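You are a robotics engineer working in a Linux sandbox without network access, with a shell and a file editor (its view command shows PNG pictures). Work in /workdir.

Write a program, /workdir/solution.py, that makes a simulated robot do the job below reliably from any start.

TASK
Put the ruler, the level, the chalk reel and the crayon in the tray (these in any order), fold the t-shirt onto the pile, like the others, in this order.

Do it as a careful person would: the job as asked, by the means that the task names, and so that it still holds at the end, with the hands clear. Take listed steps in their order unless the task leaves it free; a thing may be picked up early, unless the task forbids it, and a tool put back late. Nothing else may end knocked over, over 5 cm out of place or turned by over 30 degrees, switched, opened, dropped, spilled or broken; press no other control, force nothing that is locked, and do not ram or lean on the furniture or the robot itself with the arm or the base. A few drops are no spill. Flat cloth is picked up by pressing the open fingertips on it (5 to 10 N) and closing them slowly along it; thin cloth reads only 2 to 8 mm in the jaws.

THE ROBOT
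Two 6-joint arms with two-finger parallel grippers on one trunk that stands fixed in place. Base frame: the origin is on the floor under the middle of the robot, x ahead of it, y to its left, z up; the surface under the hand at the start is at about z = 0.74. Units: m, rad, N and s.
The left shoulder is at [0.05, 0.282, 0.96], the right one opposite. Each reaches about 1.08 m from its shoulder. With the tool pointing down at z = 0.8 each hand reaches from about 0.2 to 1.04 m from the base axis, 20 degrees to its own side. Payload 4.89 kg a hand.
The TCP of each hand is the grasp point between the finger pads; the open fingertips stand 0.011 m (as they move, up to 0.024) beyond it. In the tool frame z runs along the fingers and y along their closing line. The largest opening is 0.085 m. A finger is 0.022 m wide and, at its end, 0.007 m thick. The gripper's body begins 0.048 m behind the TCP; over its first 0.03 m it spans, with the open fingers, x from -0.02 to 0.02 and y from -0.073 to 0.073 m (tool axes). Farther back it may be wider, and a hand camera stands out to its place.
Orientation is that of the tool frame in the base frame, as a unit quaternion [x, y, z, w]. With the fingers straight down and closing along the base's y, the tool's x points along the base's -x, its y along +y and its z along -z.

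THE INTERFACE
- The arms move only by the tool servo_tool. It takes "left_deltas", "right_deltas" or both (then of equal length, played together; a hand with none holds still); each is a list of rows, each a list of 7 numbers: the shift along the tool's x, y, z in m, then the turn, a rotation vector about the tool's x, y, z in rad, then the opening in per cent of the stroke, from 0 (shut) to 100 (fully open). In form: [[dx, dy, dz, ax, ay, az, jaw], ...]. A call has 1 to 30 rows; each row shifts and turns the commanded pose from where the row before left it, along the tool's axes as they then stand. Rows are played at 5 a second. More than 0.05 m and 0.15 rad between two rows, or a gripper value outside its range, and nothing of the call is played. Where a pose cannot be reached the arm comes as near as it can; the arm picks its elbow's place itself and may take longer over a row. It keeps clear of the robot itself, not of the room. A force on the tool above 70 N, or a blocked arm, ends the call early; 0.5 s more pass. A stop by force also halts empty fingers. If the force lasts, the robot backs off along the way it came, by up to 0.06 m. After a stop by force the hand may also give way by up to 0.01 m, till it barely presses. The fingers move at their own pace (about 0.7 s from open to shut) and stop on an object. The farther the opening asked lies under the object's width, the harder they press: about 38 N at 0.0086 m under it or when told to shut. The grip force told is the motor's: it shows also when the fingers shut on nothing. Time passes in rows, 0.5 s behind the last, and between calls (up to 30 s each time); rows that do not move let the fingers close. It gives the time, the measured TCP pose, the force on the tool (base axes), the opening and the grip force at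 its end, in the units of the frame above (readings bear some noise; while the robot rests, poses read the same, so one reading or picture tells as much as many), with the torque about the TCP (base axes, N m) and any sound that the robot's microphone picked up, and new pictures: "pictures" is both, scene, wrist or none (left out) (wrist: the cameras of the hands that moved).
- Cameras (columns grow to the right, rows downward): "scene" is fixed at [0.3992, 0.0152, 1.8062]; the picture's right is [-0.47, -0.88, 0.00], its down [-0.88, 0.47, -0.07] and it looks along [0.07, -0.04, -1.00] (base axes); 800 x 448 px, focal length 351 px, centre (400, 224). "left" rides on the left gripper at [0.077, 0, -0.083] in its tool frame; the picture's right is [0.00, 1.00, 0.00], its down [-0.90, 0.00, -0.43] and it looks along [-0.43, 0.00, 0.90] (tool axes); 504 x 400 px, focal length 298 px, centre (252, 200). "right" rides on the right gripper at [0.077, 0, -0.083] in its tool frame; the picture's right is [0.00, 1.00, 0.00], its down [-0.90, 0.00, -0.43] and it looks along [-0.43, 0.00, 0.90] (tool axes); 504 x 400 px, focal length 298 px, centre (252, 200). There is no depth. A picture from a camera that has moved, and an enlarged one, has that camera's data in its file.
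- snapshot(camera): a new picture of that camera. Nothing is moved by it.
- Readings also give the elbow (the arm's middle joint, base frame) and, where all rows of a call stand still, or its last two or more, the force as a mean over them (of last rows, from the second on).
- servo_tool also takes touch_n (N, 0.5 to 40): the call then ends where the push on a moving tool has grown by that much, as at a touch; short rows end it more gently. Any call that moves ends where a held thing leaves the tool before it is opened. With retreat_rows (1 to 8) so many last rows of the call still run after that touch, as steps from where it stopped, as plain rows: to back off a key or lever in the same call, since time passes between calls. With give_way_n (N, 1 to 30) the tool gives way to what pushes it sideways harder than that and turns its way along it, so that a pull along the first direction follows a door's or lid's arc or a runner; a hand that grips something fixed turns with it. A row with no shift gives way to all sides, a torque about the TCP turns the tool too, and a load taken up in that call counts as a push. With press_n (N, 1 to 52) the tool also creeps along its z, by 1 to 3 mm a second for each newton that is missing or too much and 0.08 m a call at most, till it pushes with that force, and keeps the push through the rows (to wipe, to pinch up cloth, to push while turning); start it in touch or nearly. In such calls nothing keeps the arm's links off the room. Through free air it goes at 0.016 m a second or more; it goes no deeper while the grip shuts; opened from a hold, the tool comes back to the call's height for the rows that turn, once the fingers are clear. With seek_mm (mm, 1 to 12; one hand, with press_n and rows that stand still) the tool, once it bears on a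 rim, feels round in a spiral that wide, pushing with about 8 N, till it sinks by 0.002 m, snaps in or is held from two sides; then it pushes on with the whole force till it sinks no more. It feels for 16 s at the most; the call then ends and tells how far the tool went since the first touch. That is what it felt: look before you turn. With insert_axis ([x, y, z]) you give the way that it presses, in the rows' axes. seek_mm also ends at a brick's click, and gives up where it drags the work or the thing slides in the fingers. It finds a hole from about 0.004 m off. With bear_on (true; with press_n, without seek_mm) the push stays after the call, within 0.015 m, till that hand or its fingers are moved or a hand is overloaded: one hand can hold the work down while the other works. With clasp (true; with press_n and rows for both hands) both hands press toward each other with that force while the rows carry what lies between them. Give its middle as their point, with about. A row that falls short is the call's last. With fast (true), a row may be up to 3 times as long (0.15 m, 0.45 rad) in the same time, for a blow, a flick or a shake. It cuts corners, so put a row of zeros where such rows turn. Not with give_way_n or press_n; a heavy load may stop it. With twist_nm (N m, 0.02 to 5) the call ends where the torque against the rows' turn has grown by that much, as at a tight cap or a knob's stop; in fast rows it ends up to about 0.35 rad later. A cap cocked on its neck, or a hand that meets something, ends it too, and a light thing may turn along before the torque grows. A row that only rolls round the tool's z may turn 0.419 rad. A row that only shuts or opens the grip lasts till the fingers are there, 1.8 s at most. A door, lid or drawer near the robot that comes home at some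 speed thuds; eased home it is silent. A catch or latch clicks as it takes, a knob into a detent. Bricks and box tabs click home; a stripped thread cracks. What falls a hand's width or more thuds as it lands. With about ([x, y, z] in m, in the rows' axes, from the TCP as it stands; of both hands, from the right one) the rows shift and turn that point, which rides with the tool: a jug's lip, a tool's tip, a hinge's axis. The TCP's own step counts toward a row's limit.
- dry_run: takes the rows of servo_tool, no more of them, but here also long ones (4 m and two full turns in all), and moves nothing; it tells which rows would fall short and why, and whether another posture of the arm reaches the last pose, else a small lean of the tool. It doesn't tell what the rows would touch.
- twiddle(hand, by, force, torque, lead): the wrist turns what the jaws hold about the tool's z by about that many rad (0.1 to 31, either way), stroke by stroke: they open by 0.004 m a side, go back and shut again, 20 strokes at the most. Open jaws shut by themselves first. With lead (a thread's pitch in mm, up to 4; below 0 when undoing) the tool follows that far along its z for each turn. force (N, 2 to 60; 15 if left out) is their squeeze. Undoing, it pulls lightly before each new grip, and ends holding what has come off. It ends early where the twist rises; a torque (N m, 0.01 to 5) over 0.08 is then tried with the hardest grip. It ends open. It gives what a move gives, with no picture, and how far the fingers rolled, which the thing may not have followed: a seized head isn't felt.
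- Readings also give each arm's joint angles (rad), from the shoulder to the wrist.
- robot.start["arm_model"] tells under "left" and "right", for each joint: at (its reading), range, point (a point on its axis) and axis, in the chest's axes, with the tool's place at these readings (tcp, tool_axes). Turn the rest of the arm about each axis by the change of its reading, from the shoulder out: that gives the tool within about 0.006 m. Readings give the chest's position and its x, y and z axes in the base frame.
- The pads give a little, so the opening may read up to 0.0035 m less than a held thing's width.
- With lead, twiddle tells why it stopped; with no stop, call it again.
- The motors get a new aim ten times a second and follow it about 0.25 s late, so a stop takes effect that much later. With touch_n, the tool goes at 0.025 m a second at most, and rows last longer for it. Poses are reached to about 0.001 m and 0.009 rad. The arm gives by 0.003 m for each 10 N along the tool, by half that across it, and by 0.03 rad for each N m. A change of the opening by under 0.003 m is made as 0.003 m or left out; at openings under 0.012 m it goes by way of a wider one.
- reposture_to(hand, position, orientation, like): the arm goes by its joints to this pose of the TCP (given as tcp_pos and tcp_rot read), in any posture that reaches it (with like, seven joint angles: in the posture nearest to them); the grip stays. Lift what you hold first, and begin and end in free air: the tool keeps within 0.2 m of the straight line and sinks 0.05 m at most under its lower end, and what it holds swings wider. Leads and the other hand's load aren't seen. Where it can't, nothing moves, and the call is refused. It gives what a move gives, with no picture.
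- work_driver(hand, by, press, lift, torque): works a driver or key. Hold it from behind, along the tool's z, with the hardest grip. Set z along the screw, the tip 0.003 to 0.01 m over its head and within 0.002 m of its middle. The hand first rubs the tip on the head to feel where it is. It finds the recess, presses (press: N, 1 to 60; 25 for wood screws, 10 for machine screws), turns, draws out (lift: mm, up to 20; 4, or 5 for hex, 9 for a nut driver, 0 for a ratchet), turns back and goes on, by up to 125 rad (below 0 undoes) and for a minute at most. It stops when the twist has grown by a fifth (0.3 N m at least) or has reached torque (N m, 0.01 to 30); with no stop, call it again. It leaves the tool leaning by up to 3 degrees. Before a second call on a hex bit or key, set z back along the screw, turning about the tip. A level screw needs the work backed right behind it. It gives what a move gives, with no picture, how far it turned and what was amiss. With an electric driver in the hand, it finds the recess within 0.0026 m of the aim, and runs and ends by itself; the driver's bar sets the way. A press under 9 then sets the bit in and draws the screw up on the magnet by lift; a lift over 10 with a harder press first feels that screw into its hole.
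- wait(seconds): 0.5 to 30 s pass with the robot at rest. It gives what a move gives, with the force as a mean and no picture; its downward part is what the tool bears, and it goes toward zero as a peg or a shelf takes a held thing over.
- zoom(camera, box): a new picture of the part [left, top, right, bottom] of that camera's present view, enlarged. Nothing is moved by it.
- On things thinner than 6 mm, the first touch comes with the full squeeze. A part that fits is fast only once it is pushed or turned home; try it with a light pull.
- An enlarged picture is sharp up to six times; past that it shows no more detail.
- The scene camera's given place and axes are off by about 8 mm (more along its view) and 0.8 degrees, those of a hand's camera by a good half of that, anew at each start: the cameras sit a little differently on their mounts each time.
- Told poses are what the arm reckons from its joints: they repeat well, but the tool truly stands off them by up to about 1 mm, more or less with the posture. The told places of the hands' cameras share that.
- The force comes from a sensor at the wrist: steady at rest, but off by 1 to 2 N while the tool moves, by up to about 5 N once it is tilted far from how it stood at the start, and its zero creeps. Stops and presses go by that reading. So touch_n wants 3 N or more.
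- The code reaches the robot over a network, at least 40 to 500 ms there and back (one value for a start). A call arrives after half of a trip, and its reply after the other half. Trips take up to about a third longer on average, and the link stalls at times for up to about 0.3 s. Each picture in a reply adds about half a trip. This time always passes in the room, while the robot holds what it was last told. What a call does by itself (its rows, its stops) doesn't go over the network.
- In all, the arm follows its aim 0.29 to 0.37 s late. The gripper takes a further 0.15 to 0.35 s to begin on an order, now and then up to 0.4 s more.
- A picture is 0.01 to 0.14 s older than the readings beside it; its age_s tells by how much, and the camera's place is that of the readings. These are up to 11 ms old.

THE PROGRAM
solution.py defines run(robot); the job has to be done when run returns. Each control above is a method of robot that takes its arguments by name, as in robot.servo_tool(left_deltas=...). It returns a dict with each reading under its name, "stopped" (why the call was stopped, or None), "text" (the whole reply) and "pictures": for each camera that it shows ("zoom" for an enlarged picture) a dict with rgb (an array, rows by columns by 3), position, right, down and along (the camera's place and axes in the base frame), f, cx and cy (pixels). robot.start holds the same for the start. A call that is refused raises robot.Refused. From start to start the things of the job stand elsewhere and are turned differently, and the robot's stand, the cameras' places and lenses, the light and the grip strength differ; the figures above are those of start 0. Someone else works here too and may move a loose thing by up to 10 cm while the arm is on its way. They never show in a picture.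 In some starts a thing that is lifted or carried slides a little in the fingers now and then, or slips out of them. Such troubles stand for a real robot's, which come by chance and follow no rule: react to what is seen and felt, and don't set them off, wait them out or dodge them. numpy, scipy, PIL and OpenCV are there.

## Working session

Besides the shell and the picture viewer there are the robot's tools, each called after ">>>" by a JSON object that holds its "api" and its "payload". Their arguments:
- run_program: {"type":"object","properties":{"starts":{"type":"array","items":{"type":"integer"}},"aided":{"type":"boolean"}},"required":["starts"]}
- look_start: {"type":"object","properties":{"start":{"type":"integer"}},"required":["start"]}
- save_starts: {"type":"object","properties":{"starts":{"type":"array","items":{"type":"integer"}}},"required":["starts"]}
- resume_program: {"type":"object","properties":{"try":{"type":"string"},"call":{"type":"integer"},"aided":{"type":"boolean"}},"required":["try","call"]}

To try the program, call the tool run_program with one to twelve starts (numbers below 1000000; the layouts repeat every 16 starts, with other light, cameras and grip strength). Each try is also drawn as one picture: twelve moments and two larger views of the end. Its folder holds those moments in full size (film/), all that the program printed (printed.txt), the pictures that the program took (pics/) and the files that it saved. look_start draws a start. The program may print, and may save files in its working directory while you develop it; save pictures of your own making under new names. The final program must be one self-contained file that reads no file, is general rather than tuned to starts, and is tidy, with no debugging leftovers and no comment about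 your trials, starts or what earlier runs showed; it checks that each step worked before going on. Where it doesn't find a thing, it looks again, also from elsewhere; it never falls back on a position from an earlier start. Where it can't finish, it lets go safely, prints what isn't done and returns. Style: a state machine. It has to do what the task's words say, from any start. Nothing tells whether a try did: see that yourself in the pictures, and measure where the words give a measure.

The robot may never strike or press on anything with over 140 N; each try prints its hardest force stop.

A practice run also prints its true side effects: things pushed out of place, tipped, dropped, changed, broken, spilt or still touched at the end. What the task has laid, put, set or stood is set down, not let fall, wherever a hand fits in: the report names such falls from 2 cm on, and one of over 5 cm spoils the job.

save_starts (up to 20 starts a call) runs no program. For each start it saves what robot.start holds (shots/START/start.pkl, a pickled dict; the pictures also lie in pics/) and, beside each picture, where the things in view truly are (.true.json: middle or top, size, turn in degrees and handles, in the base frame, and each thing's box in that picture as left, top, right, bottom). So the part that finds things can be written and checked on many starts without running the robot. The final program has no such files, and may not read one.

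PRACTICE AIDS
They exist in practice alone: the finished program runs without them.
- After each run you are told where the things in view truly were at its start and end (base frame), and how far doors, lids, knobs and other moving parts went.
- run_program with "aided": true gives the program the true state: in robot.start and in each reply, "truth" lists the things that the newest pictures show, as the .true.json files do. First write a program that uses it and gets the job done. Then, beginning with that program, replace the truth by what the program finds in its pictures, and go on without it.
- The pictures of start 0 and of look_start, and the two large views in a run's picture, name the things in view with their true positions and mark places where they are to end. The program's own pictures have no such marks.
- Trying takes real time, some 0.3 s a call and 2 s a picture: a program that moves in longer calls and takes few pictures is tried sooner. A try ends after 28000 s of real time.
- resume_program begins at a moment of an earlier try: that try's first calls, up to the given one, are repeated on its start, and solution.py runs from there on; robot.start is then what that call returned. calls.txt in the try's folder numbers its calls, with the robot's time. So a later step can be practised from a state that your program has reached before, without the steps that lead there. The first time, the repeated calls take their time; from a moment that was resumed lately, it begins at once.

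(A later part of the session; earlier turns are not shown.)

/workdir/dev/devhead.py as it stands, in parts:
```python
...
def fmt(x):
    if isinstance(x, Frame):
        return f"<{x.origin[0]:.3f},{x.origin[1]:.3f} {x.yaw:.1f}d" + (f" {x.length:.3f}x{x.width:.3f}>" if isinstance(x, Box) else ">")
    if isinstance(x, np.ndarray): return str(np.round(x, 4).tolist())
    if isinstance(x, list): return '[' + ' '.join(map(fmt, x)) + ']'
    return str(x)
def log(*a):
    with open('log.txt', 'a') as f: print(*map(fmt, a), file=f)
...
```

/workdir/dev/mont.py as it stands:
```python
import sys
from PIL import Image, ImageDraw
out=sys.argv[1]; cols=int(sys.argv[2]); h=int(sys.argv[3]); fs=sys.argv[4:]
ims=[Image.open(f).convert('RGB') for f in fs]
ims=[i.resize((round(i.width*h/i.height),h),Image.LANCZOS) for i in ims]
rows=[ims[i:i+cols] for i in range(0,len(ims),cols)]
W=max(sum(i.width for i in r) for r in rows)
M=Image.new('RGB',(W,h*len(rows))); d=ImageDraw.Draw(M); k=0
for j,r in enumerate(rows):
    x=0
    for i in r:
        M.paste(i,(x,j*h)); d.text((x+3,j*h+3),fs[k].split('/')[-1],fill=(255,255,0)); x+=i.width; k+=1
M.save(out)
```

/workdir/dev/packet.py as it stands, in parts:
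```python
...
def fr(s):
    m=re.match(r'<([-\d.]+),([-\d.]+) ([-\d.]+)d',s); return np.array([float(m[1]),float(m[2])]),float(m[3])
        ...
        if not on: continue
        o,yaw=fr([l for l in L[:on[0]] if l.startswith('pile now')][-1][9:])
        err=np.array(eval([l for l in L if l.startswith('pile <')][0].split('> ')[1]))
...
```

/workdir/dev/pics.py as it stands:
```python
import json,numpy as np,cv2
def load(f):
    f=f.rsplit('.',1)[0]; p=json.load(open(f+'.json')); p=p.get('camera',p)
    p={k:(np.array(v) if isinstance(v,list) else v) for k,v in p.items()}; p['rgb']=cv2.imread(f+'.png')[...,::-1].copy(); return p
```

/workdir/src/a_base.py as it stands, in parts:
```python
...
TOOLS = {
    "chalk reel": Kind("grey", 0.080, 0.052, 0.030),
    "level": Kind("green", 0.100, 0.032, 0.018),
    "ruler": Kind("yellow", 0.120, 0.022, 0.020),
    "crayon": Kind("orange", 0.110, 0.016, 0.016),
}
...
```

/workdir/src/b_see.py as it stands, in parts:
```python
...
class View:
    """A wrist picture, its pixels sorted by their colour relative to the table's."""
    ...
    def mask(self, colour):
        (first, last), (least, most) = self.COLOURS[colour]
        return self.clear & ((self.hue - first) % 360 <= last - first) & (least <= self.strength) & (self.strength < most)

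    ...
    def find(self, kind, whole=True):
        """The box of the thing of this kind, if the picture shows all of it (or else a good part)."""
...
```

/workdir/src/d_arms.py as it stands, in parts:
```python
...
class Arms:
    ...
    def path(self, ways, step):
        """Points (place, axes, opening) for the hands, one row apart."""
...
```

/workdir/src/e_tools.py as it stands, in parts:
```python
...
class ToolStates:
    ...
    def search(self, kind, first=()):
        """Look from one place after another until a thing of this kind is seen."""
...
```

```bash
cd /workdir; for s in 16 30 31 19 18 21 22 26 23; do echo "== $s"; grep -E "^(half|pile|on pile|REFUSED)" runs/013_start$s/log.txt; done; sed -n '/fold_in_half/,$p' runs/013_start24/log.txt | cut -c1-330; tail -12 runs/013_start27/log.txt | cut -c1-200; tail -32 runs/013_start29/log.txt | cut -c1-160
```

```text
== 16
pile <0.541,-0.764 0.6d 0.358x0.281> [0.0047, -0.0027]
half <0.375,0.240 0.6d> 1.02 [[-0.015, 0.291] [-0.017, 0.323] [-0.015, 0.335] [-0.013, 0.325] [-0.013, 0.293]] [[-0.016, -0.304], [0.35, 0.246]]
pile now <0.541,-0.764 0.6d> 1.0 <0.541,-0.764 0.6d 0.358x0.281>
pile now <0.540,-0.224 0.6d> 1.0 <0.542,-0.230 0.6d 0.358x0.281>
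on pile collar off [-0.001, -0.002] turn 0.0 fit 1.01 extent [[-0.194, -0.142], [0.178, 0.15]]
pile now <0.540,-0.224 0.6d> 1.0 <0.540,-0.224 0.6d 0.358x0.281>
pile now <0.541,-0.770 0.6d> 0.99 <0.541,-0.764 0.6d 0.358x0.281>
on pile collar off [-0.0012, -0.0087] turn -1.5 fit 1.0 extent [[-0.19, -0.144], [0.18, 0.152]]
== 30
pile <0.438,-0.814 1.1d 0.358x0.281> [0.0025, -0.0053]
half <0.328,0.190 3.6d> 0.97 [[-0.013, 0.281] [-0.013, 0.313] [-0.013, 0.327] [-0.009, 0.315] [-0.007, 0.285]] [[-0.012, -0.304], [0.342, 0.242]]
pile now <0.438,-0.814 1.1d> 1.0 <0.438,-0.814 1.1d 0.358x0.281>
pile now <0.436,-0.272 1.1d> 1.0 <0.440,-0.276 1.1d 0.358x0.281>
on pile collar off [-0.003, -0.004] turn 0.0 fit 0.99 extent [[-0.204, -0.144], [0.174, 0.15]]
pile now <0.436,-0.272 1.1d> 1.0 <0.436,-0.272 1.1d 0.358x0.281>
pile now <0.433,-0.822 -0.9d> 0.99 <0.435,-0.814 1.1d 0.358x0.281>
on pile collar off [-0.003, -0.004] turn 0.0 fit 0.99 extent [[-0.202, -0.142], [0.176, 0.15]]
== 31
pile <0.392,-0.764 0.5d 0.363x0.284> [0.0008, 0.0064]
half <0.332,0.232 0.5d> 1.0 [[-0.013, 0.289] [-0.015, 0.321] [-0.015, 0.331] [-0.011, 0.317] [-0.007, 0.281]] [[-0.014, -0.302], [0.344, 0.242]]
pile now <0.392,-0.764 0.5d> 1.0 <0.392,-0.764 0.5d 0.363x0.284>
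pile now <0.390,-0.237 0.5d> 0.99 <0.392,-0.241 0.5d 0.363x0.284>
on pile collar off [0.0005, -0.0092] turn -1.0 fit 1.01 extent [[-0.198, -0.148], [0.182, 0.154]]
pile now <0.390,-0.237 0.5d> 1.0 <0.390,-0.237 0.5d 0.363x0.284>
pile now <0.387,-0.767 0.5d> 1.0 <0.389,-0.763 0.5d 0.363x0.284>
on pile collar off [0.0002, -0.0159] turn -2.5 fit 1.01 extent [[-0.192, -0.152], [0.182, 0.152]]
== 19
pile <0.439,-0.715 0.7d 0.361x0.283> [0.0002, 0.0035]
half <0.324,0.234 0.7d> 1.01 [[-0.007, 0.289] [-0.009, 0.321] [-0.013, 0.337] [-0.009, 0.325] [-0.009, 0.299]] [[-0.012, -0.286], [0.35, 0.306]]
pile now <0.439,-0.715 0.7d> 1.0 <0.439,-0.715 0.7d 0.361x0.283>
pile now <0.436,-0.219 0.7d> 1.0 <0.440,-0.221 0.7d 0.361x0.283>
on pile collar off [-0.0012, 0.0411] turn 1.0 fit 1.0 extent [[-0.194, -0.134], [0.184, 0.18]]
on pile collar off [0.0015, -0.008] turn 0.0 fit 1.01 extent [[-0.2, -0.148], [0.186, 0.156]]
pile now <0.436,-0.219 0.7d> 0.99 <0.436,-0.219 0.7d 0.361x0.283>
pile now <0.436,-0.721 -0.8d> 0.99 <0.438,-0.715 0.7d 0.361x0.283>
on pile collar off [0.0015, -0.008] turn 0.0 fit 1.01 extent [[-0.196, -0.146], [0.186, 0.156]]
== 18
pile <0.389,-0.763 0.9d 0.356x0.280> [-0.0082, -0.0047]
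half <0.344,0.244 0.9d> 1.0 [[-0.023, 0.283] [-0.025, 0.319] [-0.029, 0.329] [-0.027, 0.317] [-0.027, 0.285]] [[-0.026, -0.312], [0.344, 0.244]]
pile now <0.389,-0.763 0.9d> 1.0 <0.389,-0.763 0.9d 0.356x0.280>
pile now <0.380,-0.226 2.4d> 0.99 <0.387,-0.234 0.9d 0.356x0.280>
on pile collar off [0.006, -0.004] turn 0.0 fit 0.99 extent [[-0.204, -0.142], [0.182, 0.15]]
pile now <0.380,-0.226 2.4d> 1.0 <0.380,-0.226 2.4d 0.356x0.280>
pile now <0.383,-0.768 -0.1d> 0.99 <0.389,-0.762 0.9d 0.356x0.280>
on pile collar off [0.006, -0.004] turn 0.0 fit 0.99 extent [[-0.2, -0.142], [0.184, 0.148]]
== 21
pile <0.441,-0.664 0.7d 0.356x0.279> [0.006, 0.0025]
half <0.320,0.238 0.7d> 0.99 [[0.005, 0.325] [0.001, 0.331] [-0.001, 0.333] [0.001, 0.331] [0.003, 0.315]] [[0.0, -0.308], [0.344, 0.296]]
pile now <0.441,-0.664 0.7d> 1.0 <0.441,-0.664 0.7d 0.356x0.279>
pile now <0.440,-0.227 0.7d> 0.99 <0.442,-0.235 0.7d 0.356x0.279>
on pile collar off [-0.004, -0.002] turn 0.0 fit 0.99 extent [[-0.178, -0.138], [0.174, 0.15]]
pile now <0.440,-0.227 0.7d> 0.99 <0.440,-0.227 0.7d 0.356x0.279>
pile now <0.443,-0.671 0.7d> 1.0 <0.443,-0.665 0.7d 0.356x0.279>
on pile collar off [-0.004, -0.004] turn 0.0 fit 0.98 extent [[-0.176, -0.14], [0.174, 0.146]]
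== 22
pile <0.391,-0.664 0.8d 0.349x0.276> [-0.0015, 0.0039]
half <0.328,0.238 0.8d> 1.01 [[-0.013, 0.301] [-0.013, 0.323] [-0.015, 0.335] [-0.015, 0.323] [-0.013, 0.301]] [[-0.014, -0.308], [0.349, 0.309]]
pile now <0.391,-0.664 0.8d> 1.0 <0.391,-0.664 0.8d 0.349x0.276>
pile now <0.385,-0.222 2.3d> 0.99 <0.391,-0.230 0.8d 0.349x0.276>
on pile collar off [0.0095, -0.0] turn 0.0 fit 1.01 extent [[-0.174, -0.134], [0.182, 0.144]]
pile now <0.385,-0.222 2.3d> 1.0 <0.385,-0.222 2.3d 0.349x0.276>
pile now <0.389,-0.673 -0.7d> 0.98 <0.393,-0.665 0.8d 0.349x0.276>
on pile collar off [0.0074, -0.0052] turn -1.0 fit 1.0 extent [[-0.172, -0.134], [0.18, 0.144]]
== 26
pile <0.389,-0.715 1.0d 0.358x0.282> [-0.0071, 0.0062]
half <0.342,0.236 1.0d> 1.0 [[-0.025, 0.283] [-0.025, 0.321] [-0.029, 0.333] [-0.025, 0.321] [-0.023, 0.291]] [[-0.026, -0.306], [0.348, 0.308]]
pile now <0.389,-0.715 1.0d> 1.0 <0.389,-0.715 1.0d 0.358x0.282>
pile now <0.381,-0.231 3.0d> 0.99 <0.389,-0.234 1.0d 0.358x0.282>
on pile collar off [0.003, -0.006] turn 0.0 fit 0.99 extent [[-0.208, -0.146], [0.184, 0.152]]
on pile collar off [0.0105, -0.0166] turn -2.0 fit 0.98 extent [[-0.184, -0.144], [0.192, 0.156]]
pile now <0.381,-0.231 3.0d> 1.0 <0.381,-0.231 3.0d 0.358x0.282>
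pile now <0.384,-0.724 -1.5d> 0.99 <0.394,-0.716 1.0d 0.358x0.282>
on pile collar off [0.0104, -0.0183] turn -2.5 fit 0.98 extent [[-0.182, -0.142], [0.192, 0.158]]
== 23
pile <0.441,-0.614 0.2d 0.363x0.285> [-0.0009, -0.0018]
half <0.326,0.242 0.2d> 1.05 [[-0.013, 0.301] [-0.013, 0.323] [-0.015, 0.333] [-0.013, 0.323] [-0.011, 0.301]] [[-0.014, -0.312], [0.348, 0.304]]
pile now <0.441,-0.614 0.2d> 1.0 <0.441,-0.614 0.2d 0.363x0.285>
pile now <0.438,-0.237 0.2d> 1.0 <0.440,-0.241 0.2d 0.363x0.285>
on pile collar off [0.0017, -0.0176] turn -3.0 fit 1.04 extent [[-0.19, -0.15], [0.184, 0.16]]
pile now <0.438,-0.237 0.2d> 1.0 <0.438,-0.237 0.2d 0.363x0.285>
pile now <0.442,-0.615 0.2d> 0.99 <0.442,-0.613 0.2d 0.363x0.285>
on pile collar off [0.0016, -0.0192] turn -3.5 fit 1.04 extent [[-0.19, -0.152], [0.184, 0.162]]
== fold_in_half
   [57 249s t=156.2] n=16   l:[0.635, 0.005] h=0.004 ln=[0, 0] F=[0.7, 1.6, 1.0] o=0.0339 g=0.1 r:[0.66, -0.444] h=0.005 ln=[0, 0] F=[0.1, -0.4, 0.2] o=0.0343 g=0.0
   [58 282s t=158.0] n=5 {'press_n': 8}  l:[0.635, 0.005] h=0.002 ln=[0, 0] F=[0.0, 2.1, 7.7] o=0.0339 g=0.1 r:[0.66, -0.445] h=0.001 ln=[0, 0] F=[-0.6, -0.8, 7.6] o=0.0343 g=0.3
   [59 450s t=165.6] n=5 {'press_n': 8}  l:[0.636, 0.005] h=0.003 ln=[0, 0] F=[1.2, 0.4, 8.1] o=0.0032 g=10.3 r:[0.661, -0.446] h=0.002 ln=[1, 0] F=[-0.8, -0.2, 8.0] o=0.0003 g=0.1
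   [60 483s t=167.3] n=1   l:[0.636, 0.005] h=0.003 ln=[0, 0] F=[0.4, 0.7, 2.1] o=0.0241 g=0.0 r:[0.66, -0.446] h=0.002 ln=[0, 0] F=[-0.6, 0.0, 3.6] o=0.0234 g=0.0
   [61 494s t=168.7] n=3   l:[0.636, 0.005] h=0.079 ln=[0, 0] F=[0.1, 1.2, 0.0] o=0.0241 g=0.0 r:[0.66, -0.445] h=0.080 ln=[0, 0] F=[-0.1, 0.3, -0.2] o=0.0234 g=0.1
   [62 501s t=170.1] n=3   l:[0.635, 0.006] h=0.005 ln=[0, 0] F=[0.0, 0.4, 1.0] o=0.0339 g=0.0 r:[0.659, -0.445] h=0.004 ln=[0, 0] F=[0.8, 0.1, 1.4] o=0.0336 g=0.2
   [63 530s t=171.9] n=5 {'press_n': 10}  l:[0.636, 0.006] h=0.002 ln=[0, 0] F=[-2.2, 2.0, 9.9] o=0.0343 g=1.1 r:[0.659, -0.445] h=0.001 ln=[0, 0] F=[0.8, -0.5, 9.2] o=0.0339 g=1.0
   [64 718s t=179.8] n=5 {'press_n': 10}  l:[0.636, 0.005] h=0.003 ln=[0, 0] F=[-0.2, 0.4, 10.1] o=0.0038 g=8.5 r:[0.661, -0.446] h=0.002 ln=[0, 0] F=[3.6, 0.9, 10.4] o=0.0024 g=13.6
   [65 776s t=182.2] n=12  stopped in row 5 (right hand): the held thing left the tool; the commanded pose is now the measured one l:[0.638, 0.041] h=0.144 ln=[0, 0] F=[1.5, -4.8, -1.8] o=0.0032 g=5.5 r:[0.662, -0.416] h=0.143 ln=[0, 0] F=[0.1, 0.0, 0.3] o=0.0 g=32.8
   [66 798s t=183.6] n=3   l:[0.639, 0.043] h=0.060 ln=[0, 0] F=[1.2, -1.2, -0.4] o=0.0032 g=5.1 r:[0.662, -0.416] h=0.060 ln=[0, 0] F=[0.4, -0.3, 0.1] o=0.0 g=32.9
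   [67 859s t=186.5] n=2 {'touch_n': 4} stopped in row 2 (left hand): the force on the tool changed by as much as was asked; the commanded pose now lies on the row's line, as far along as the tool got l:[0.639, 0.043] h=0.013 ln=[0, 0] F=[-0.2, -1.3, 2.3] o=0.0032 g=4.9 r:[0.661, -0.416] h=0.013 ln=[0, 0] F=[0.3, -0.2, 0.0] o=0.
   [68 890s t=187.9] n=1   l:[0.638, 0.044] h=0.013 ln=[0, 0] F=[0.7, 0.6, 0.4] o=0.0231 g=0.0 r:[0.661, -0.416] h=0.014 ln=[0, 0] F=[0.2, -0.3, 0.2] o=0.0227 g=0.1
   [69 905s t=189.6] n=5   l:[0.638, 0.044] h=0.150 ln=[0, 0] F=[0.3, 0.9, -0.2] o=0.0231 g=0.0 r:[0.661, -0.416] h=0.149 ln=[0, 0] F=[-0.2, -0.1, -0.4] o=0.0227 g=0.0
== find_shirt
   [70 910s t=193.2] n=14   l:[0.451, 0.449] h=0.302 ln=[0, 0] F=[0.4, 0.3, 0.2] o=0.0851 g=0.0 r:[0.473, -0.3] h=0.479 ln=[-12, 0] F=[0.4, -0.6, 0.2] o=0.0851 g=0.1
   [71 915s t=195.6] n=7   l:[0.45, 0.45] h=0.300 ln=[0, 0] F=[0.3, 0.9, 0.5] o=0.0851 g=0.0 r:[0.751, -0.3] h=0.398 ln=[-13, 0] F=[0.0, 0.1, 0.7] o=0.0851 g=0.7
   [72 921s t=198.4] n=6   l:[0.45, 0.45] h=0.300 ln=[0, 0] F=[0.4, 1.4, 0.5] o=0.0851 g=0.1 r:[0.515, -0.185] h=0.428 ln=[-12, 0] F=[-0.5, 0.3, 0.8] o=0.0851 g=0.1
   [73 925s t=200.8] n=7   l:[0.45, 0.45] h=0.300 ln=[0, 0] F=[0.8, 0.2, 0.2] o=0.0851 g=0.1 r:[0.813, -0.214] h=0.429 ln=[6, 5] F=[0.6, 0.7, 0.2] o=0.0851 g=0.0
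shirt <0.662,-0.205 -5.4d> True [[-0.282, -0.332], [0.306, 0.354]]
   [74 930s t=202.9] n=1   l:[0.45, 0.45] h=0.300 ln=[0, 0] F=[1.1, -0.2, 0.3] o=0.0851 g=0.1 r:[0.813, -0.214] h=0.429 ln=[7, 5] F=[0.2, 0.0, -0.1] o=0.0851 g=0.1
   [53 240s t=156.0] n=7   l:[0.534, 0.05] h=0.298 ln=[0, 13] F=[0.2, 0.7, -0.8] o=0.0851 g=0.1 r:[0.48, -0.55] h=0.340 ln=[0, 0] F=[0.0, 0.1, 0.1] o=0.0851 g=0.2
tray <0.534,0.103 0.9d>
   [54 245s t=158.7] n=7   l:[0.437, 0.101] h=0.060 ln=[0, 0] F=[1.0, 0.5, -0.6] o=0.0205 g=0.1
   [55 248s t=160.9] n=1 {'touch_n': 5}  l:[0.436, 0.101] h=0.026 ln=[0, 0] F=[1.0, 0.3, 0.2] o=0.0205 g=0.1
   [56 251s t=162.5] n=1   l:[0.436, 0.101] h=0.026 ln=[0, 0] F=[1.7, -0.5, -0.4] o=0.0029 g=24.3
   [57 263s t=167.9] n=23   l:[0.783, 0.184] h=0.026 ln=[0, 0] F=[-1.1, 0.1, -0.4] o=0.0029 g=24.2
   [58 266s t=169.6] n=1   l:[0.783, 0.184] h=0.026 ln=[0, 0] F=[0.0, 0.1, -0.4] o=0.02 g=0.0
   [59 269s t=171.0] n=3   l:[0.783, 0.184] h=0.120 ln=[0, 0] F=[0.7, -0.1, -0.6] o=0.02 g=0.0
   [60 271s t=172.9] n=5   l:[0.884, 0.133] h=0.298 ln=[13, 8] F=[0.6, -0.3, -0.8] o=0.0847 g=0.2 r:[0.48, -0.55] h=0.340 ln=[0, 0] F=[-0.1, 0.3, -0.4] o=0.0851 g=0.1
   [61 274s t=174.7] n=3   l:[0.882, 0.132] h=0.400 ln=[22, 5] F=[1.4, -1.1, 0.3] o=0.0847 g=0.0 r:[0.48, -0.55] h=0.340 ln=[0, 0] F=[-0.1, 0.2, -0.3] o=0.0851 g=0.0
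   [62 277s t=176.3] n=2   l:[0.882, 0.132] h=0.479 ln=[30, 2] F=[1.6, -1.2, -0.4] o=0.0847 g=0.1 r:[0.481, -0.55] h=0.339 ln=[0, 0] F=[-0.1, 0.5, -0.2] o=0.0851 g=0.0
   [63 280s t=177.8] n=1   l:[0.882, 0.132] h=0.479 ln=[30, 2] F=[1.6, -1.3, 0.1] o=0.0847 g=0.1 r:[0.48, -0.55] h=0.340 ln=[0, 0] F=[-0.1, 0.6, 0.0] o=0.0851 g=0.2
   [41 165s t=109.7] n=1   l:[0.641, 0.171] h=0.008 ln=[0, 0] F=[-0.1, -0.3, 0.4] o=0.034 g=0.0
   [42 167s t=112.0] n=3   l:[0.641, 0.171] h=0.120 ln=[0, 0] F=[-0.3, 0.3, -0.1] o=0.034 g=0.0
== check_tray
   [43 170s t=114.8] n=10   l:[0.658, 0.157] h=0.298 ln=[-12, 0] F=[0.2, 0.8, 0.1] o=0.0852 g=0.1 r:[0.48, -0.55] h=0.340 ln=[0, 0] F=[-0.5, -0.2, -0.6] o=0.085
  check chalk reel [-0.052, 0.025]
  check level [-0.01, -0.017]
  check ruler [0.037, 0.002]
== choose_tool
== take_tool
   [44 174s t=117.7] n=8   l:[0.394, -0.023] h=0.151 ln=[0, 0] F=[0.4, 0.5, 0.6] o=0.0852 g=0.1
== choose_tool
   [45 177s t=120.0] n=6   l:[0.445, -0.023] h=0.399 ln=[-12, 0] F=[0.1, 0.7, 0.3] o=0.0852 g=0.0 r:[0.48, -0.55] h=0.340 ln=[0, 0] F=[-0.2, -0.2, 0.1] o=0.0852
   [46 183s t=122.3] n=5   l:[0.492, 0.171] h=0.399 ln=[-13, 0] F=[0.5, 0.6, 0.2] o=0.0852 g=0.0 r:[0.48, -0.55] h=0.340 ln=[0, 0] F=[-0.8, 0.1, -0.2] o=0.0852 
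== take_tool
   [47 188s t=125.2] n=8   l:[0.395, -0.023] h=0.148 ln=[0, 1] F=[-0.1, 0.5, 0.4] o=0.0852 g=0.0
== choose_tool
   [48 191s t=127.5] n=6   l:[0.447, -0.022] h=0.399 ln=[-12, 0] F=[0.8, 1.0, 0.2] o=0.0852 g=0.0 r:[0.48, -0.55] h=0.340 ln=[0, 0] F=[-1.1, 0.3, 0.3] o=0.0852 
   [49 195s t=129.8] n=5   l:[0.491, 0.171] h=0.398 ln=[-13, 0] F=[0.4, 0.8, 0.6] o=0.0852 g=0.1 r:[0.48, -0.55] h=0.340 ln=[0, 0] F=[-0.7, 0.1, -0.5] o=0.0852 
== take_tool
   [50 199s t=132.8] n=8   l:[0.395, -0.022] h=0.148 ln=[0, 1] F=[0.2, 0.2, 0.5] o=0.0852 g=0.0
== choose_tool
   [51 202s t=135.1] n=6   l:[0.446, -0.021] h=0.399 ln=[-12, 0] F=[0.6, 0.7, 0.1] o=0.0852 g=0.1 r:[0.48, -0.55] h=0.340 ln=[0, 0] F=[-0.7, -0.1, -0.5] o=0.085
   [52 206s t=137.4] n=5   l:[0.492, 0.17] h=0.399 ln=[-13, 0] F=[0.4, 0.9, 0.8] o=0.0852 g=0.1 r:[0.48, -0.55] h=0.340 ln=[0, 0] F=[-0.7, -0.3, -0.4] o=0.0852 
== take_tool
   [53 210s t=140.4] n=8   l:[0.395, -0.021] h=0.149 ln=[0, 0] F=[0.4, 0.4, 0.4] o=0.0852 g=0.0
== choose_tool
   [54 214s t=142.8] n=6   l:[0.446, -0.021] h=0.398 ln=[-12, 0] F=[0.6, 1.1, 0.4] o=0.0852 g=0.1 r:[0.48, -0.55] h=0.340 ln=[0, 0] F=[-1.0, -0.2, -0.4] o=0.085
   [55 219s t=145.1] n=5   l:[0.492, 0.169] h=0.399 ln=[-13, 0] F=[0.8, 0.6, 0.0] o=0.0852 g=0.0 r:[0.48, -0.55] h=0.340 ln=[0, 0] F=[-0.5, 0.3, -0.7] o=0.0852 
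== take_tool
   [56 223s t=148.1] n=8   l:[0.394, -0.022] h=0.150 ln=[0, 0] F=[0.0, 0.3, 0.7] o=0.0852 g=0.1
== choose_tool
   [57 226s t=149.5] n=1   l:[0.395, -0.022] h=0.150 ln=[0, 0] F=[-0.1, 0.2, 0.4] o=0.0852 g=0.0 r:[0.48, -0.55] h=0.340 ln=[0, 0] F=[-1.0, -0.1, -0.1] o=0.0852
```

```bash
cd /workdir; python3 - <<'EOF'
p='dev/packet.py'; s=open(p).read()
s=s.replace("o,yaw=fr([l for l in L[:on[0]] if l.startswith('pile now')][-1][9:])","o,yaw=fr([l for l in L[:on[-1]] if l.startswith('pile now')][-1][9:])")
open(p,'w').write(s)
EOF
python3 dev/packet.py 013 -3
```

```text
(no output)
```

View /workdir/v/a.png

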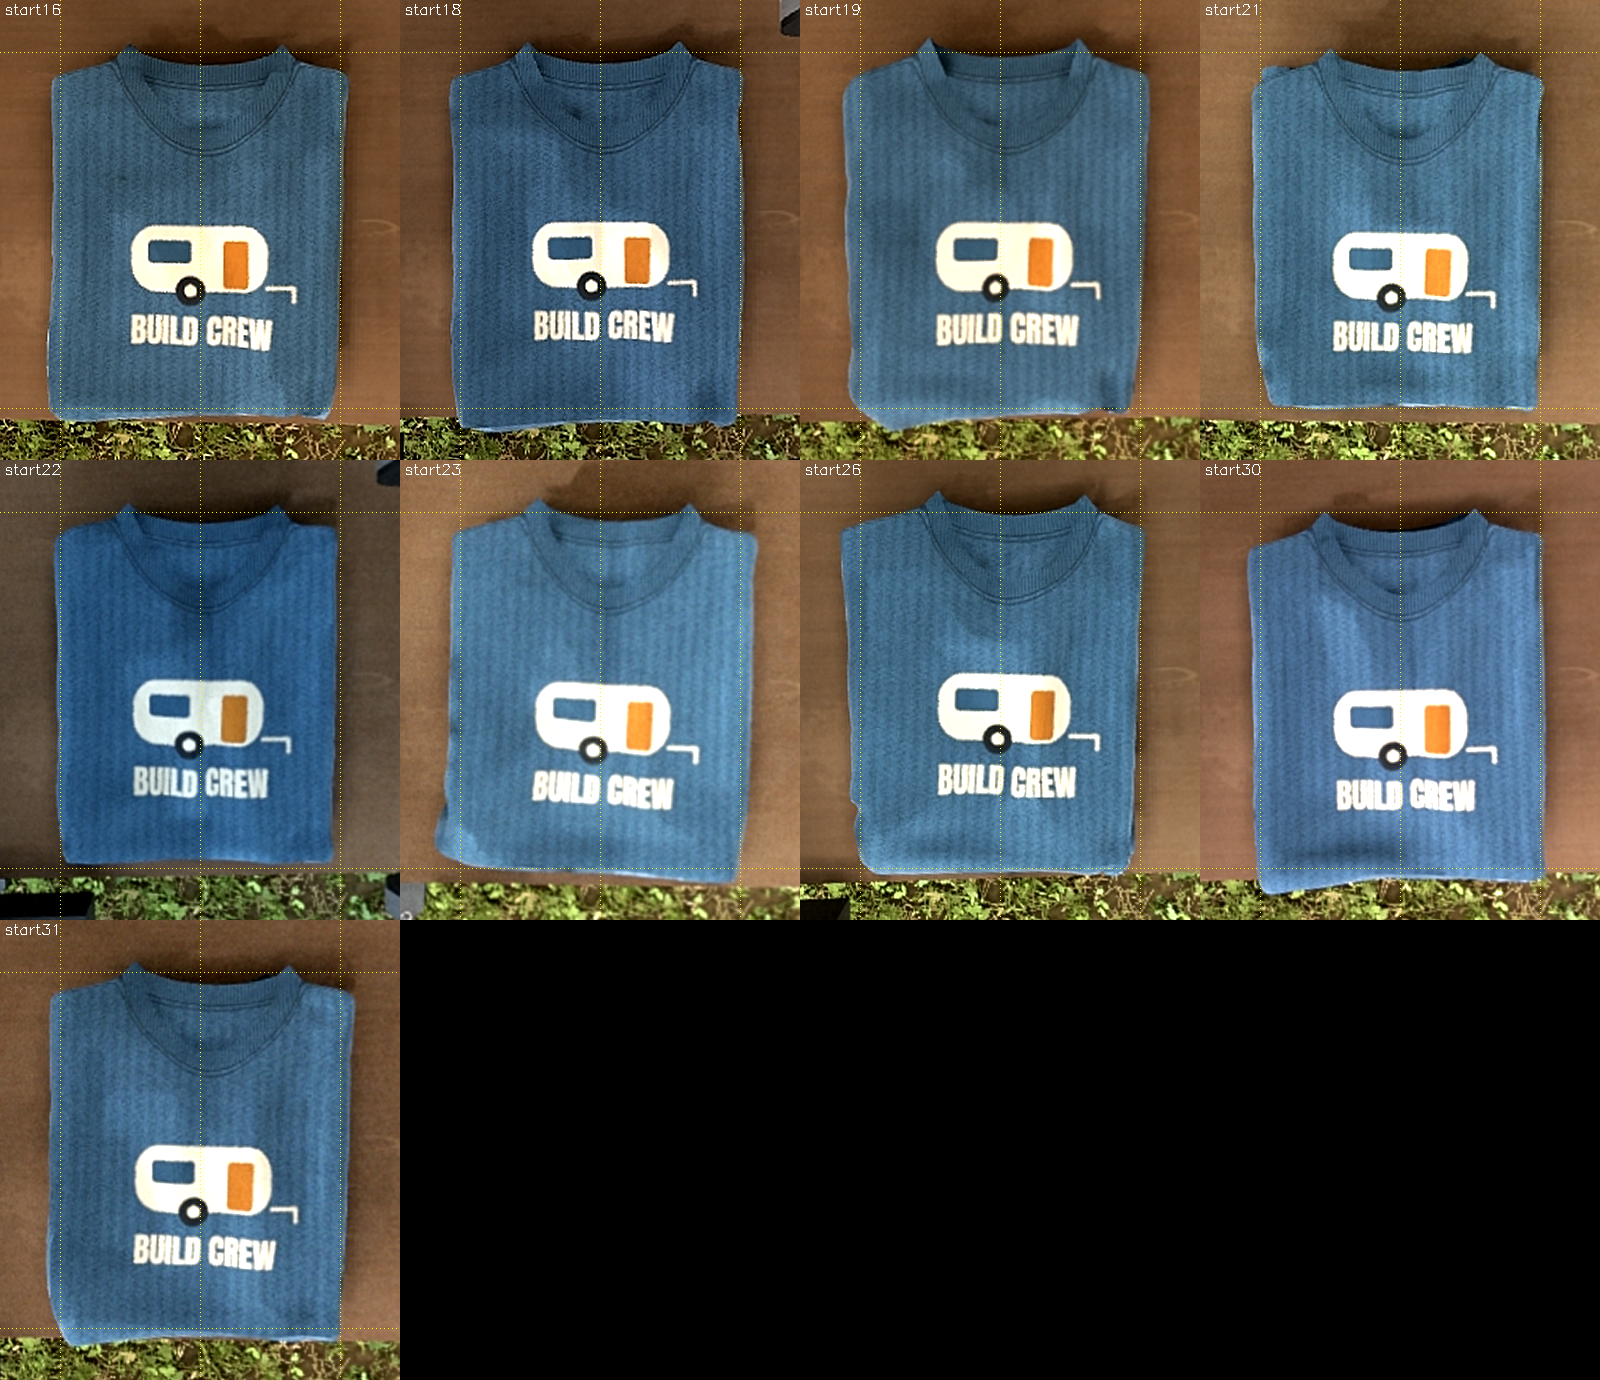

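```bash
cd /workdir; python3 - <<'EOF'
import re,glob
for d in sorted(glob.glob('runs/01[123]_*')):
    L=open(d+'/log.txt').read().split('\n'); out=[]; st=''
    for i,l in enumerate(L):
        if l.startswith('=='): st=l[3:]
        if 'press_n' in l and 'press_n' in L[i-1]:
            o=re.findall(r' o=([-\d.]+) g=([-\d.]+)',l); nx=re.findall(r' o=([-\d.]+) g=([-\d.]+)',L[i+1])
            out.append(f"{st[5:9]}{re.search(r'press_n.: (\d+)',l)[1]}:"+'/'.join(f"{float(a)*1000:.1f}({float(b):.0f})" for a,b in o)+'->'+'/'.join(f"{float(a)*1000:.1f}" for a,b in nx))
    print(d[5:],' '.join(out))
EOF
python3 dev/mont.py v/a.png 4 400 $(ls runs/013_start27/pics/*left.png | tail -3) $(ls runs/013_start29/pics/*left.png | tail -3) $(ls runs/013_start24/pics/*right.png | tail -2)
python3 dev/mont.py v/b.png 6 260 $(for s in 16 18 19 21 22 23 26 30 31; do ls runs/013_start$s/pics/*right.png | tail -2; done)
```

```text
011_start0 in_h7:5.1(8)/4.5(38)->4.8/4.0 side10:8.0(15)/7.7(35)-> onto10:3.5(38)/7.7(18)->23.7/24.0 onto14:4.0(38)/8.0(27)-> h_dr10:6.4(7)->3.2
011_start1 in_h7:4.9(7)/5.5(5)->4.9/5.2 side10:7.5(10)/8.1(8)-> onto10:7.5(5)/8.1(22)->
011_start11 in_h7:2.4(44)/4.8(7)->2.4/4.4 side10:6.8(16)/4.8(45)->23.6/23.6 side10:6.8(27)/7.6(19)-> onto10:6.4(14)/6.8(30)-> h_dr10:6.4(14)->4.4
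011_start12 in_h7:4.8(9)/4.5(31)->4.8/4.5 side10:6.7(27)/7.0(10)-> onto10:4.5(31)/6.1(24)->
011_start13 in_h7:4.0(23)/5.0(22)->4.0/4.3 side10:7.3(19)/7.3(21)-> onto10:6.3(8)/7.3(6)-> h_dr10:8.3(6)->7.3
011_start4 in_h7:2.5(4)/2.9(5)->1.4/2.9 side10:6.8(8)/7.2(10)-> onto10:6.5(11)/7.2(24)->
012_start0 in_h7:4.0(6)/5.1(6)->1.9/4.8 side10:7.7(11)/5.6(25)->7.2/5.1
012_start1 in_h7:5.2(4)/5.5(4)->5.2/5.2 side10:7.5(21)/8.1(21)->6.4/7.2
012_start11 in_h7:0.0(36)/4.8(7)->23.6/24.0 in_h10:5.2(8)/5.2(7)->4.8/5.2 side10:6.0(20)/7.2(9)->4.8/6.8
012_start12 in_h7:4.5(31)/4.8(31)->4.5/3.8
012_start13 in_h7:3.6(4)/2.6(3)->3.3/1.7
012_start14 in_h7:4.8(4)/1.5(25)->23.1/23.5 in_h10:4.4(24)/4.8(5)->4.0/4.8 side10:7.9(21)/7.3(8)->6.8/6.8
012_start15 in_h7:4.4(30)/4.0(29)->
012_start2 in_h7:5.2(6)/3.2(29)->5.2/3.2 side10:7.2(9)/6.8(22)->6.8/5.6
012_start4 in_h7:4.3(26)/4.3(7)->4.0/4.0 side10:8.6(13)/7.9(19)->7.2/7.6
012_start7 in_h7:3.8(8)/3.8(11)->3.8/3.8 side10:7.7(16)/6.7(17)->6.7/6.1
012_start8 in_h7:4.9(29)/4.6(9)->3.5/3.5 side10:5.9(16)/7.7(12)->4.9/6.6
012_start9 in_h7:1.5(38)/3.9(38)->23.7/24.0 in_h10:4.8(6)/4.8(7)->4.5/4.8
013_start16 in_h8:3.3(6)/4.0(3)->2.6/2.0 side10:6.9(12)/7.6(10)->6.9/7.3
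013_start18 in_h8:4.8(11)/4.8(7)->4.4/4.4 side10:6.8(12)/6.5(11)->6.5/4.8
013_start19 in_h8:5.5(4)/4.0(4)->5.1/2.5 side10:6.5(6)/8.4(12)->4.7/7.2 side10:8.0(7)/8.4(10)->6.8/6.8
013_start21 in_h8:4.0(39)/4.3(13)->4.0/4.0 side10:7.3(14)/5.9(16)->6.9/5.9
013_start22 in_h8:4.0(9)/4.4(23)->4.0/4.0 side10:6.7(18)/7.1(7)->6.3/6.1
013_start23 in_h8:3.2(8)/3.6(11)->2.9/3.6 side10:7.2(22)/6.5(13)->7.2/4.3
013_start24 in_h8:3.2(10)/0.3(0)->24.1/23.4 in_h10:3.8(8)/2.4(14)->3.2/0.0
013_start26 in_h8:4.0(23)/4.0(23)->4.0/3.6 side10:6.4(11)/6.8(8)->6.0/6.0 side10:6.0(17)/4.4(6)->5.6/2.7
013_start27 
013_start29 
013_start30 in_h8:3.7(45)/1.5(44)->23.6/23.2 in_h10:4.0(45)/4.7(11)->4.0/4.3 side10:6.5(15)/7.7(17)->5.9/7.1
013_start31 in_h8:3.6(4)/4.1(22)->3.1/4.1 side10:6.5(12)/8.4(11)->6.0/7.9
```

View /workdir/v/a.png

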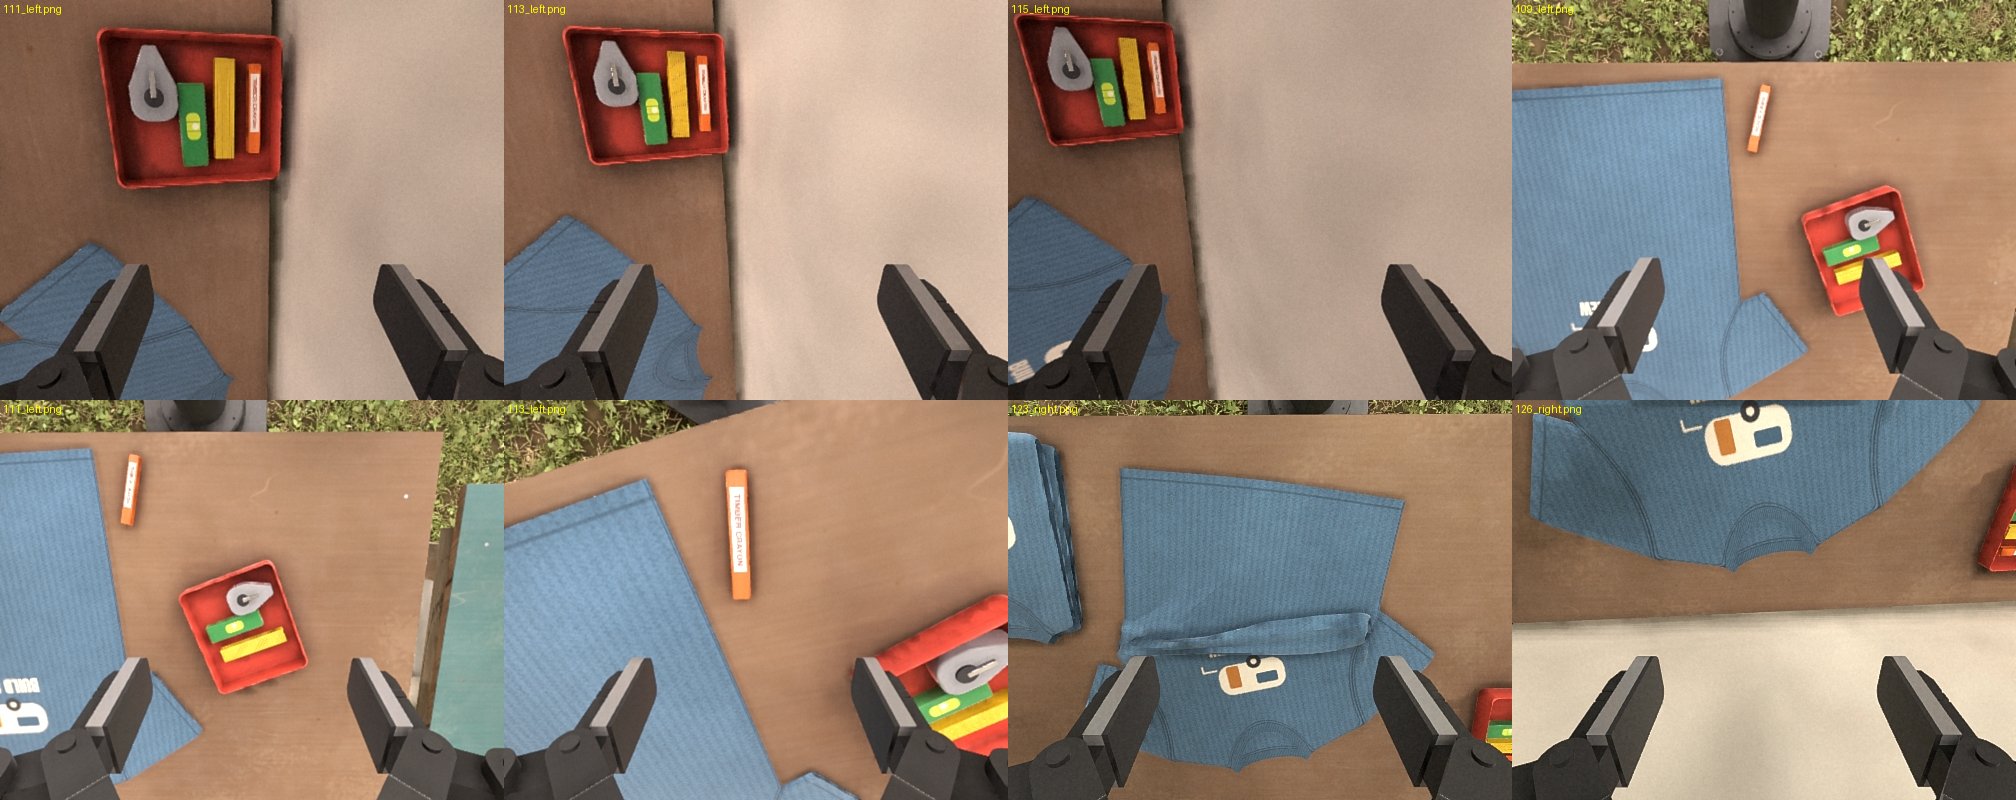

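View /workdir/v/b.png

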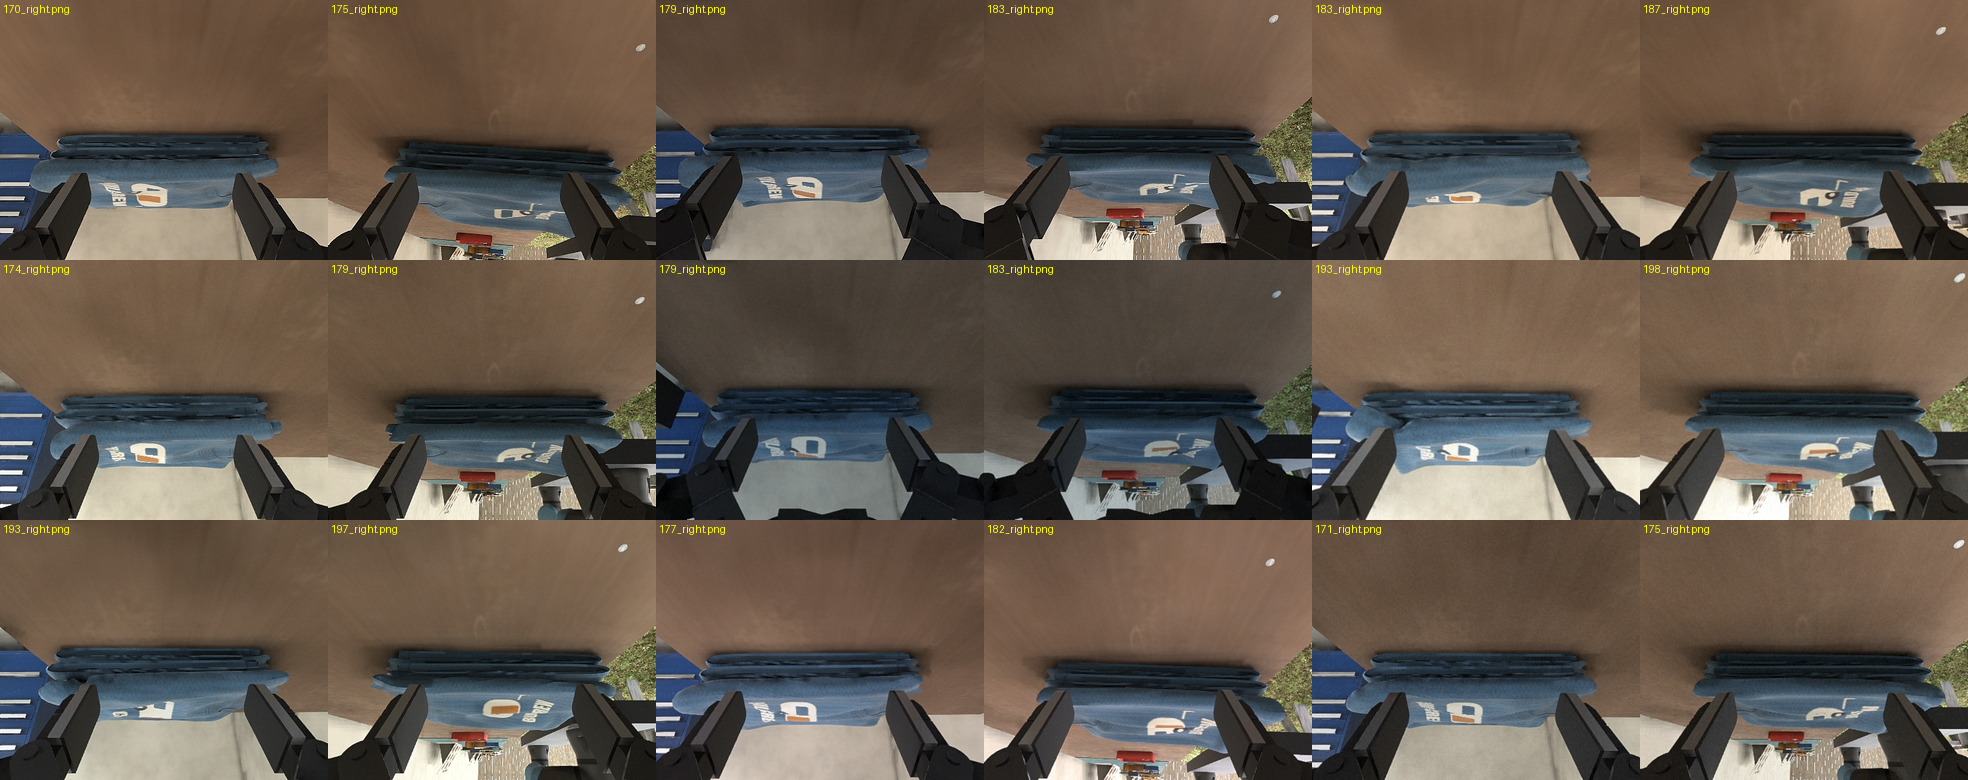

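```bash
cd /workdir; cat > /tmp/dbg.py <<'EOF'
import sys,glob; sys.path.insert(0,'/workdir/dev'); sys.path.insert(0,'/workdir')
import os; os.chdir('/tmp')
from pics import load
import numpy as np, cv2, solution as S
out=[]
for f,col in [(x,'red') for x in sorted(glob.glob('/workdir/runs/013_start27/pics/*left.png'))[-3:]]+[(x,'orange') for x in sorted(glob.glob('/workdir/runs/013_start29/pics/*left.png'))[-3:]]:
    p=load(f); v=S.View(p); print(f[-22:], 'tint',v.table_tint, 'tray',v.find(S.TRAY) and S.fmt(v.find(S.TRAY)), 'crayon', v.find(S.TOOLS['crayon']) and S.fmt(v.find(S.TOOLS['crayon'])))
    im=p['rgb'].copy(); im[v.mask(col)>0]=(255,0,255); im[v.mask('table')>0]//=2; out.append(im)
    if col=='orange':
        m=(v.strength>0.3)&(((v.hue+90)%360)<100); 
    
cv2.imwrite('/workdir/v/a.png',np.vstack([np.hstack(out[:3]),np.hstack(out[3:])])[...,::-1])
for (r,c) in ((76,233),(190,237),(130,226),(130,244)):
    print(p['rgb'][r,c], v.hue[r,c], v.strength[r,c])
EOF
python3 /tmp/dbg.py; cat dev/t_find.py
```

```text
rt27/pics/111_left.png tint [ 0.14428774 -0.12050797] tray None crayon <0.958,0.188 89.1d 0.115x0.021>
rt27/pics/113_left.png tint [ 0.1323719  -0.11328688] tray None crayon <0.956,0.189 87.9d 0.113x0.022>
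rt27/pics/115_left.png tint [ 0.1318109  -0.11382252] tray None crayon <0.953,0.190 88.9d 0.112x0.023>
rt29/pics/109_left.png tint [ 0.260416  -0.2459276] tray None crayon None
rt29/pics/111_left.png tint [ 0.2595656  -0.24590889] tray <0.607,0.156 20.4d 0.201x0.169> crayon <0.380,-0.020 -14.4d 0.104x0.008>
rt29/pics/113_left.png tint [ 0.26040947 -0.24327643] tray None crayon None
[252 171 106] -60.23707 0.24219647
[255 165  94] -60.97203 0.35441616
[244 176 125] -59.373993 0.055090223
[220 129  85] -36.053387 0.3334695
import sys,glob,json,re,numpy as np,collections
sys.path[:0]=['/workdir','/workdir/dev']
import solution as m; from pics import load
R=collections.defaultdict(list)
for d in sys.argv[1:]:
    n=int(re.search(r'start(\d+)',d).group(1))%16; T={}
    for c in('scene','left','right'):
        for t in json.load(open(f'/workdir/shots/{n}/pics/000_{c}.true.json'))['things']:
            if 'centre' in t: T[t['name']]=t
    tray=m.Frame(T['tray']['centre'][:2],m.nearest_turn(T['tray']['yaw']+90,0))
    slot={'chalk reel':-0.052,'level':-0.004,'ruler':0.037,'crayon':0.07}
    for f in sorted(glob.glob(d+'/pics/*_left.png')):
        v=m.View(load(f))
        for k,kind in [*m.TOOLS.items(),('tray',m.TRAY)]:
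            b=v.find(kind)
            if not b: continue
            ok=np.linalg.norm(b.origin-T[k]['centre'][:2])<0.025 or (k!='tray' and abs(tray.local(b.origin)[0]-slot[k])<0.018 and abs(tray.local(b.origin)[1])<0.05)
            R[k,bool(ok)].append((round(float(b.share),2),round(float(b.ground),2),f[5:-9].replace('/pics',''),m.fmt(b)))
for k in sorted(R):
    L=sorted(R[k]); print(k,len(L),'share',L[0][0],L[len(L)//2][0],L[-1][0],'ground min',min(x[1] for x in L))
    for x in (L[:2] if k[1] else L[-4:]): print('     ',x)
```

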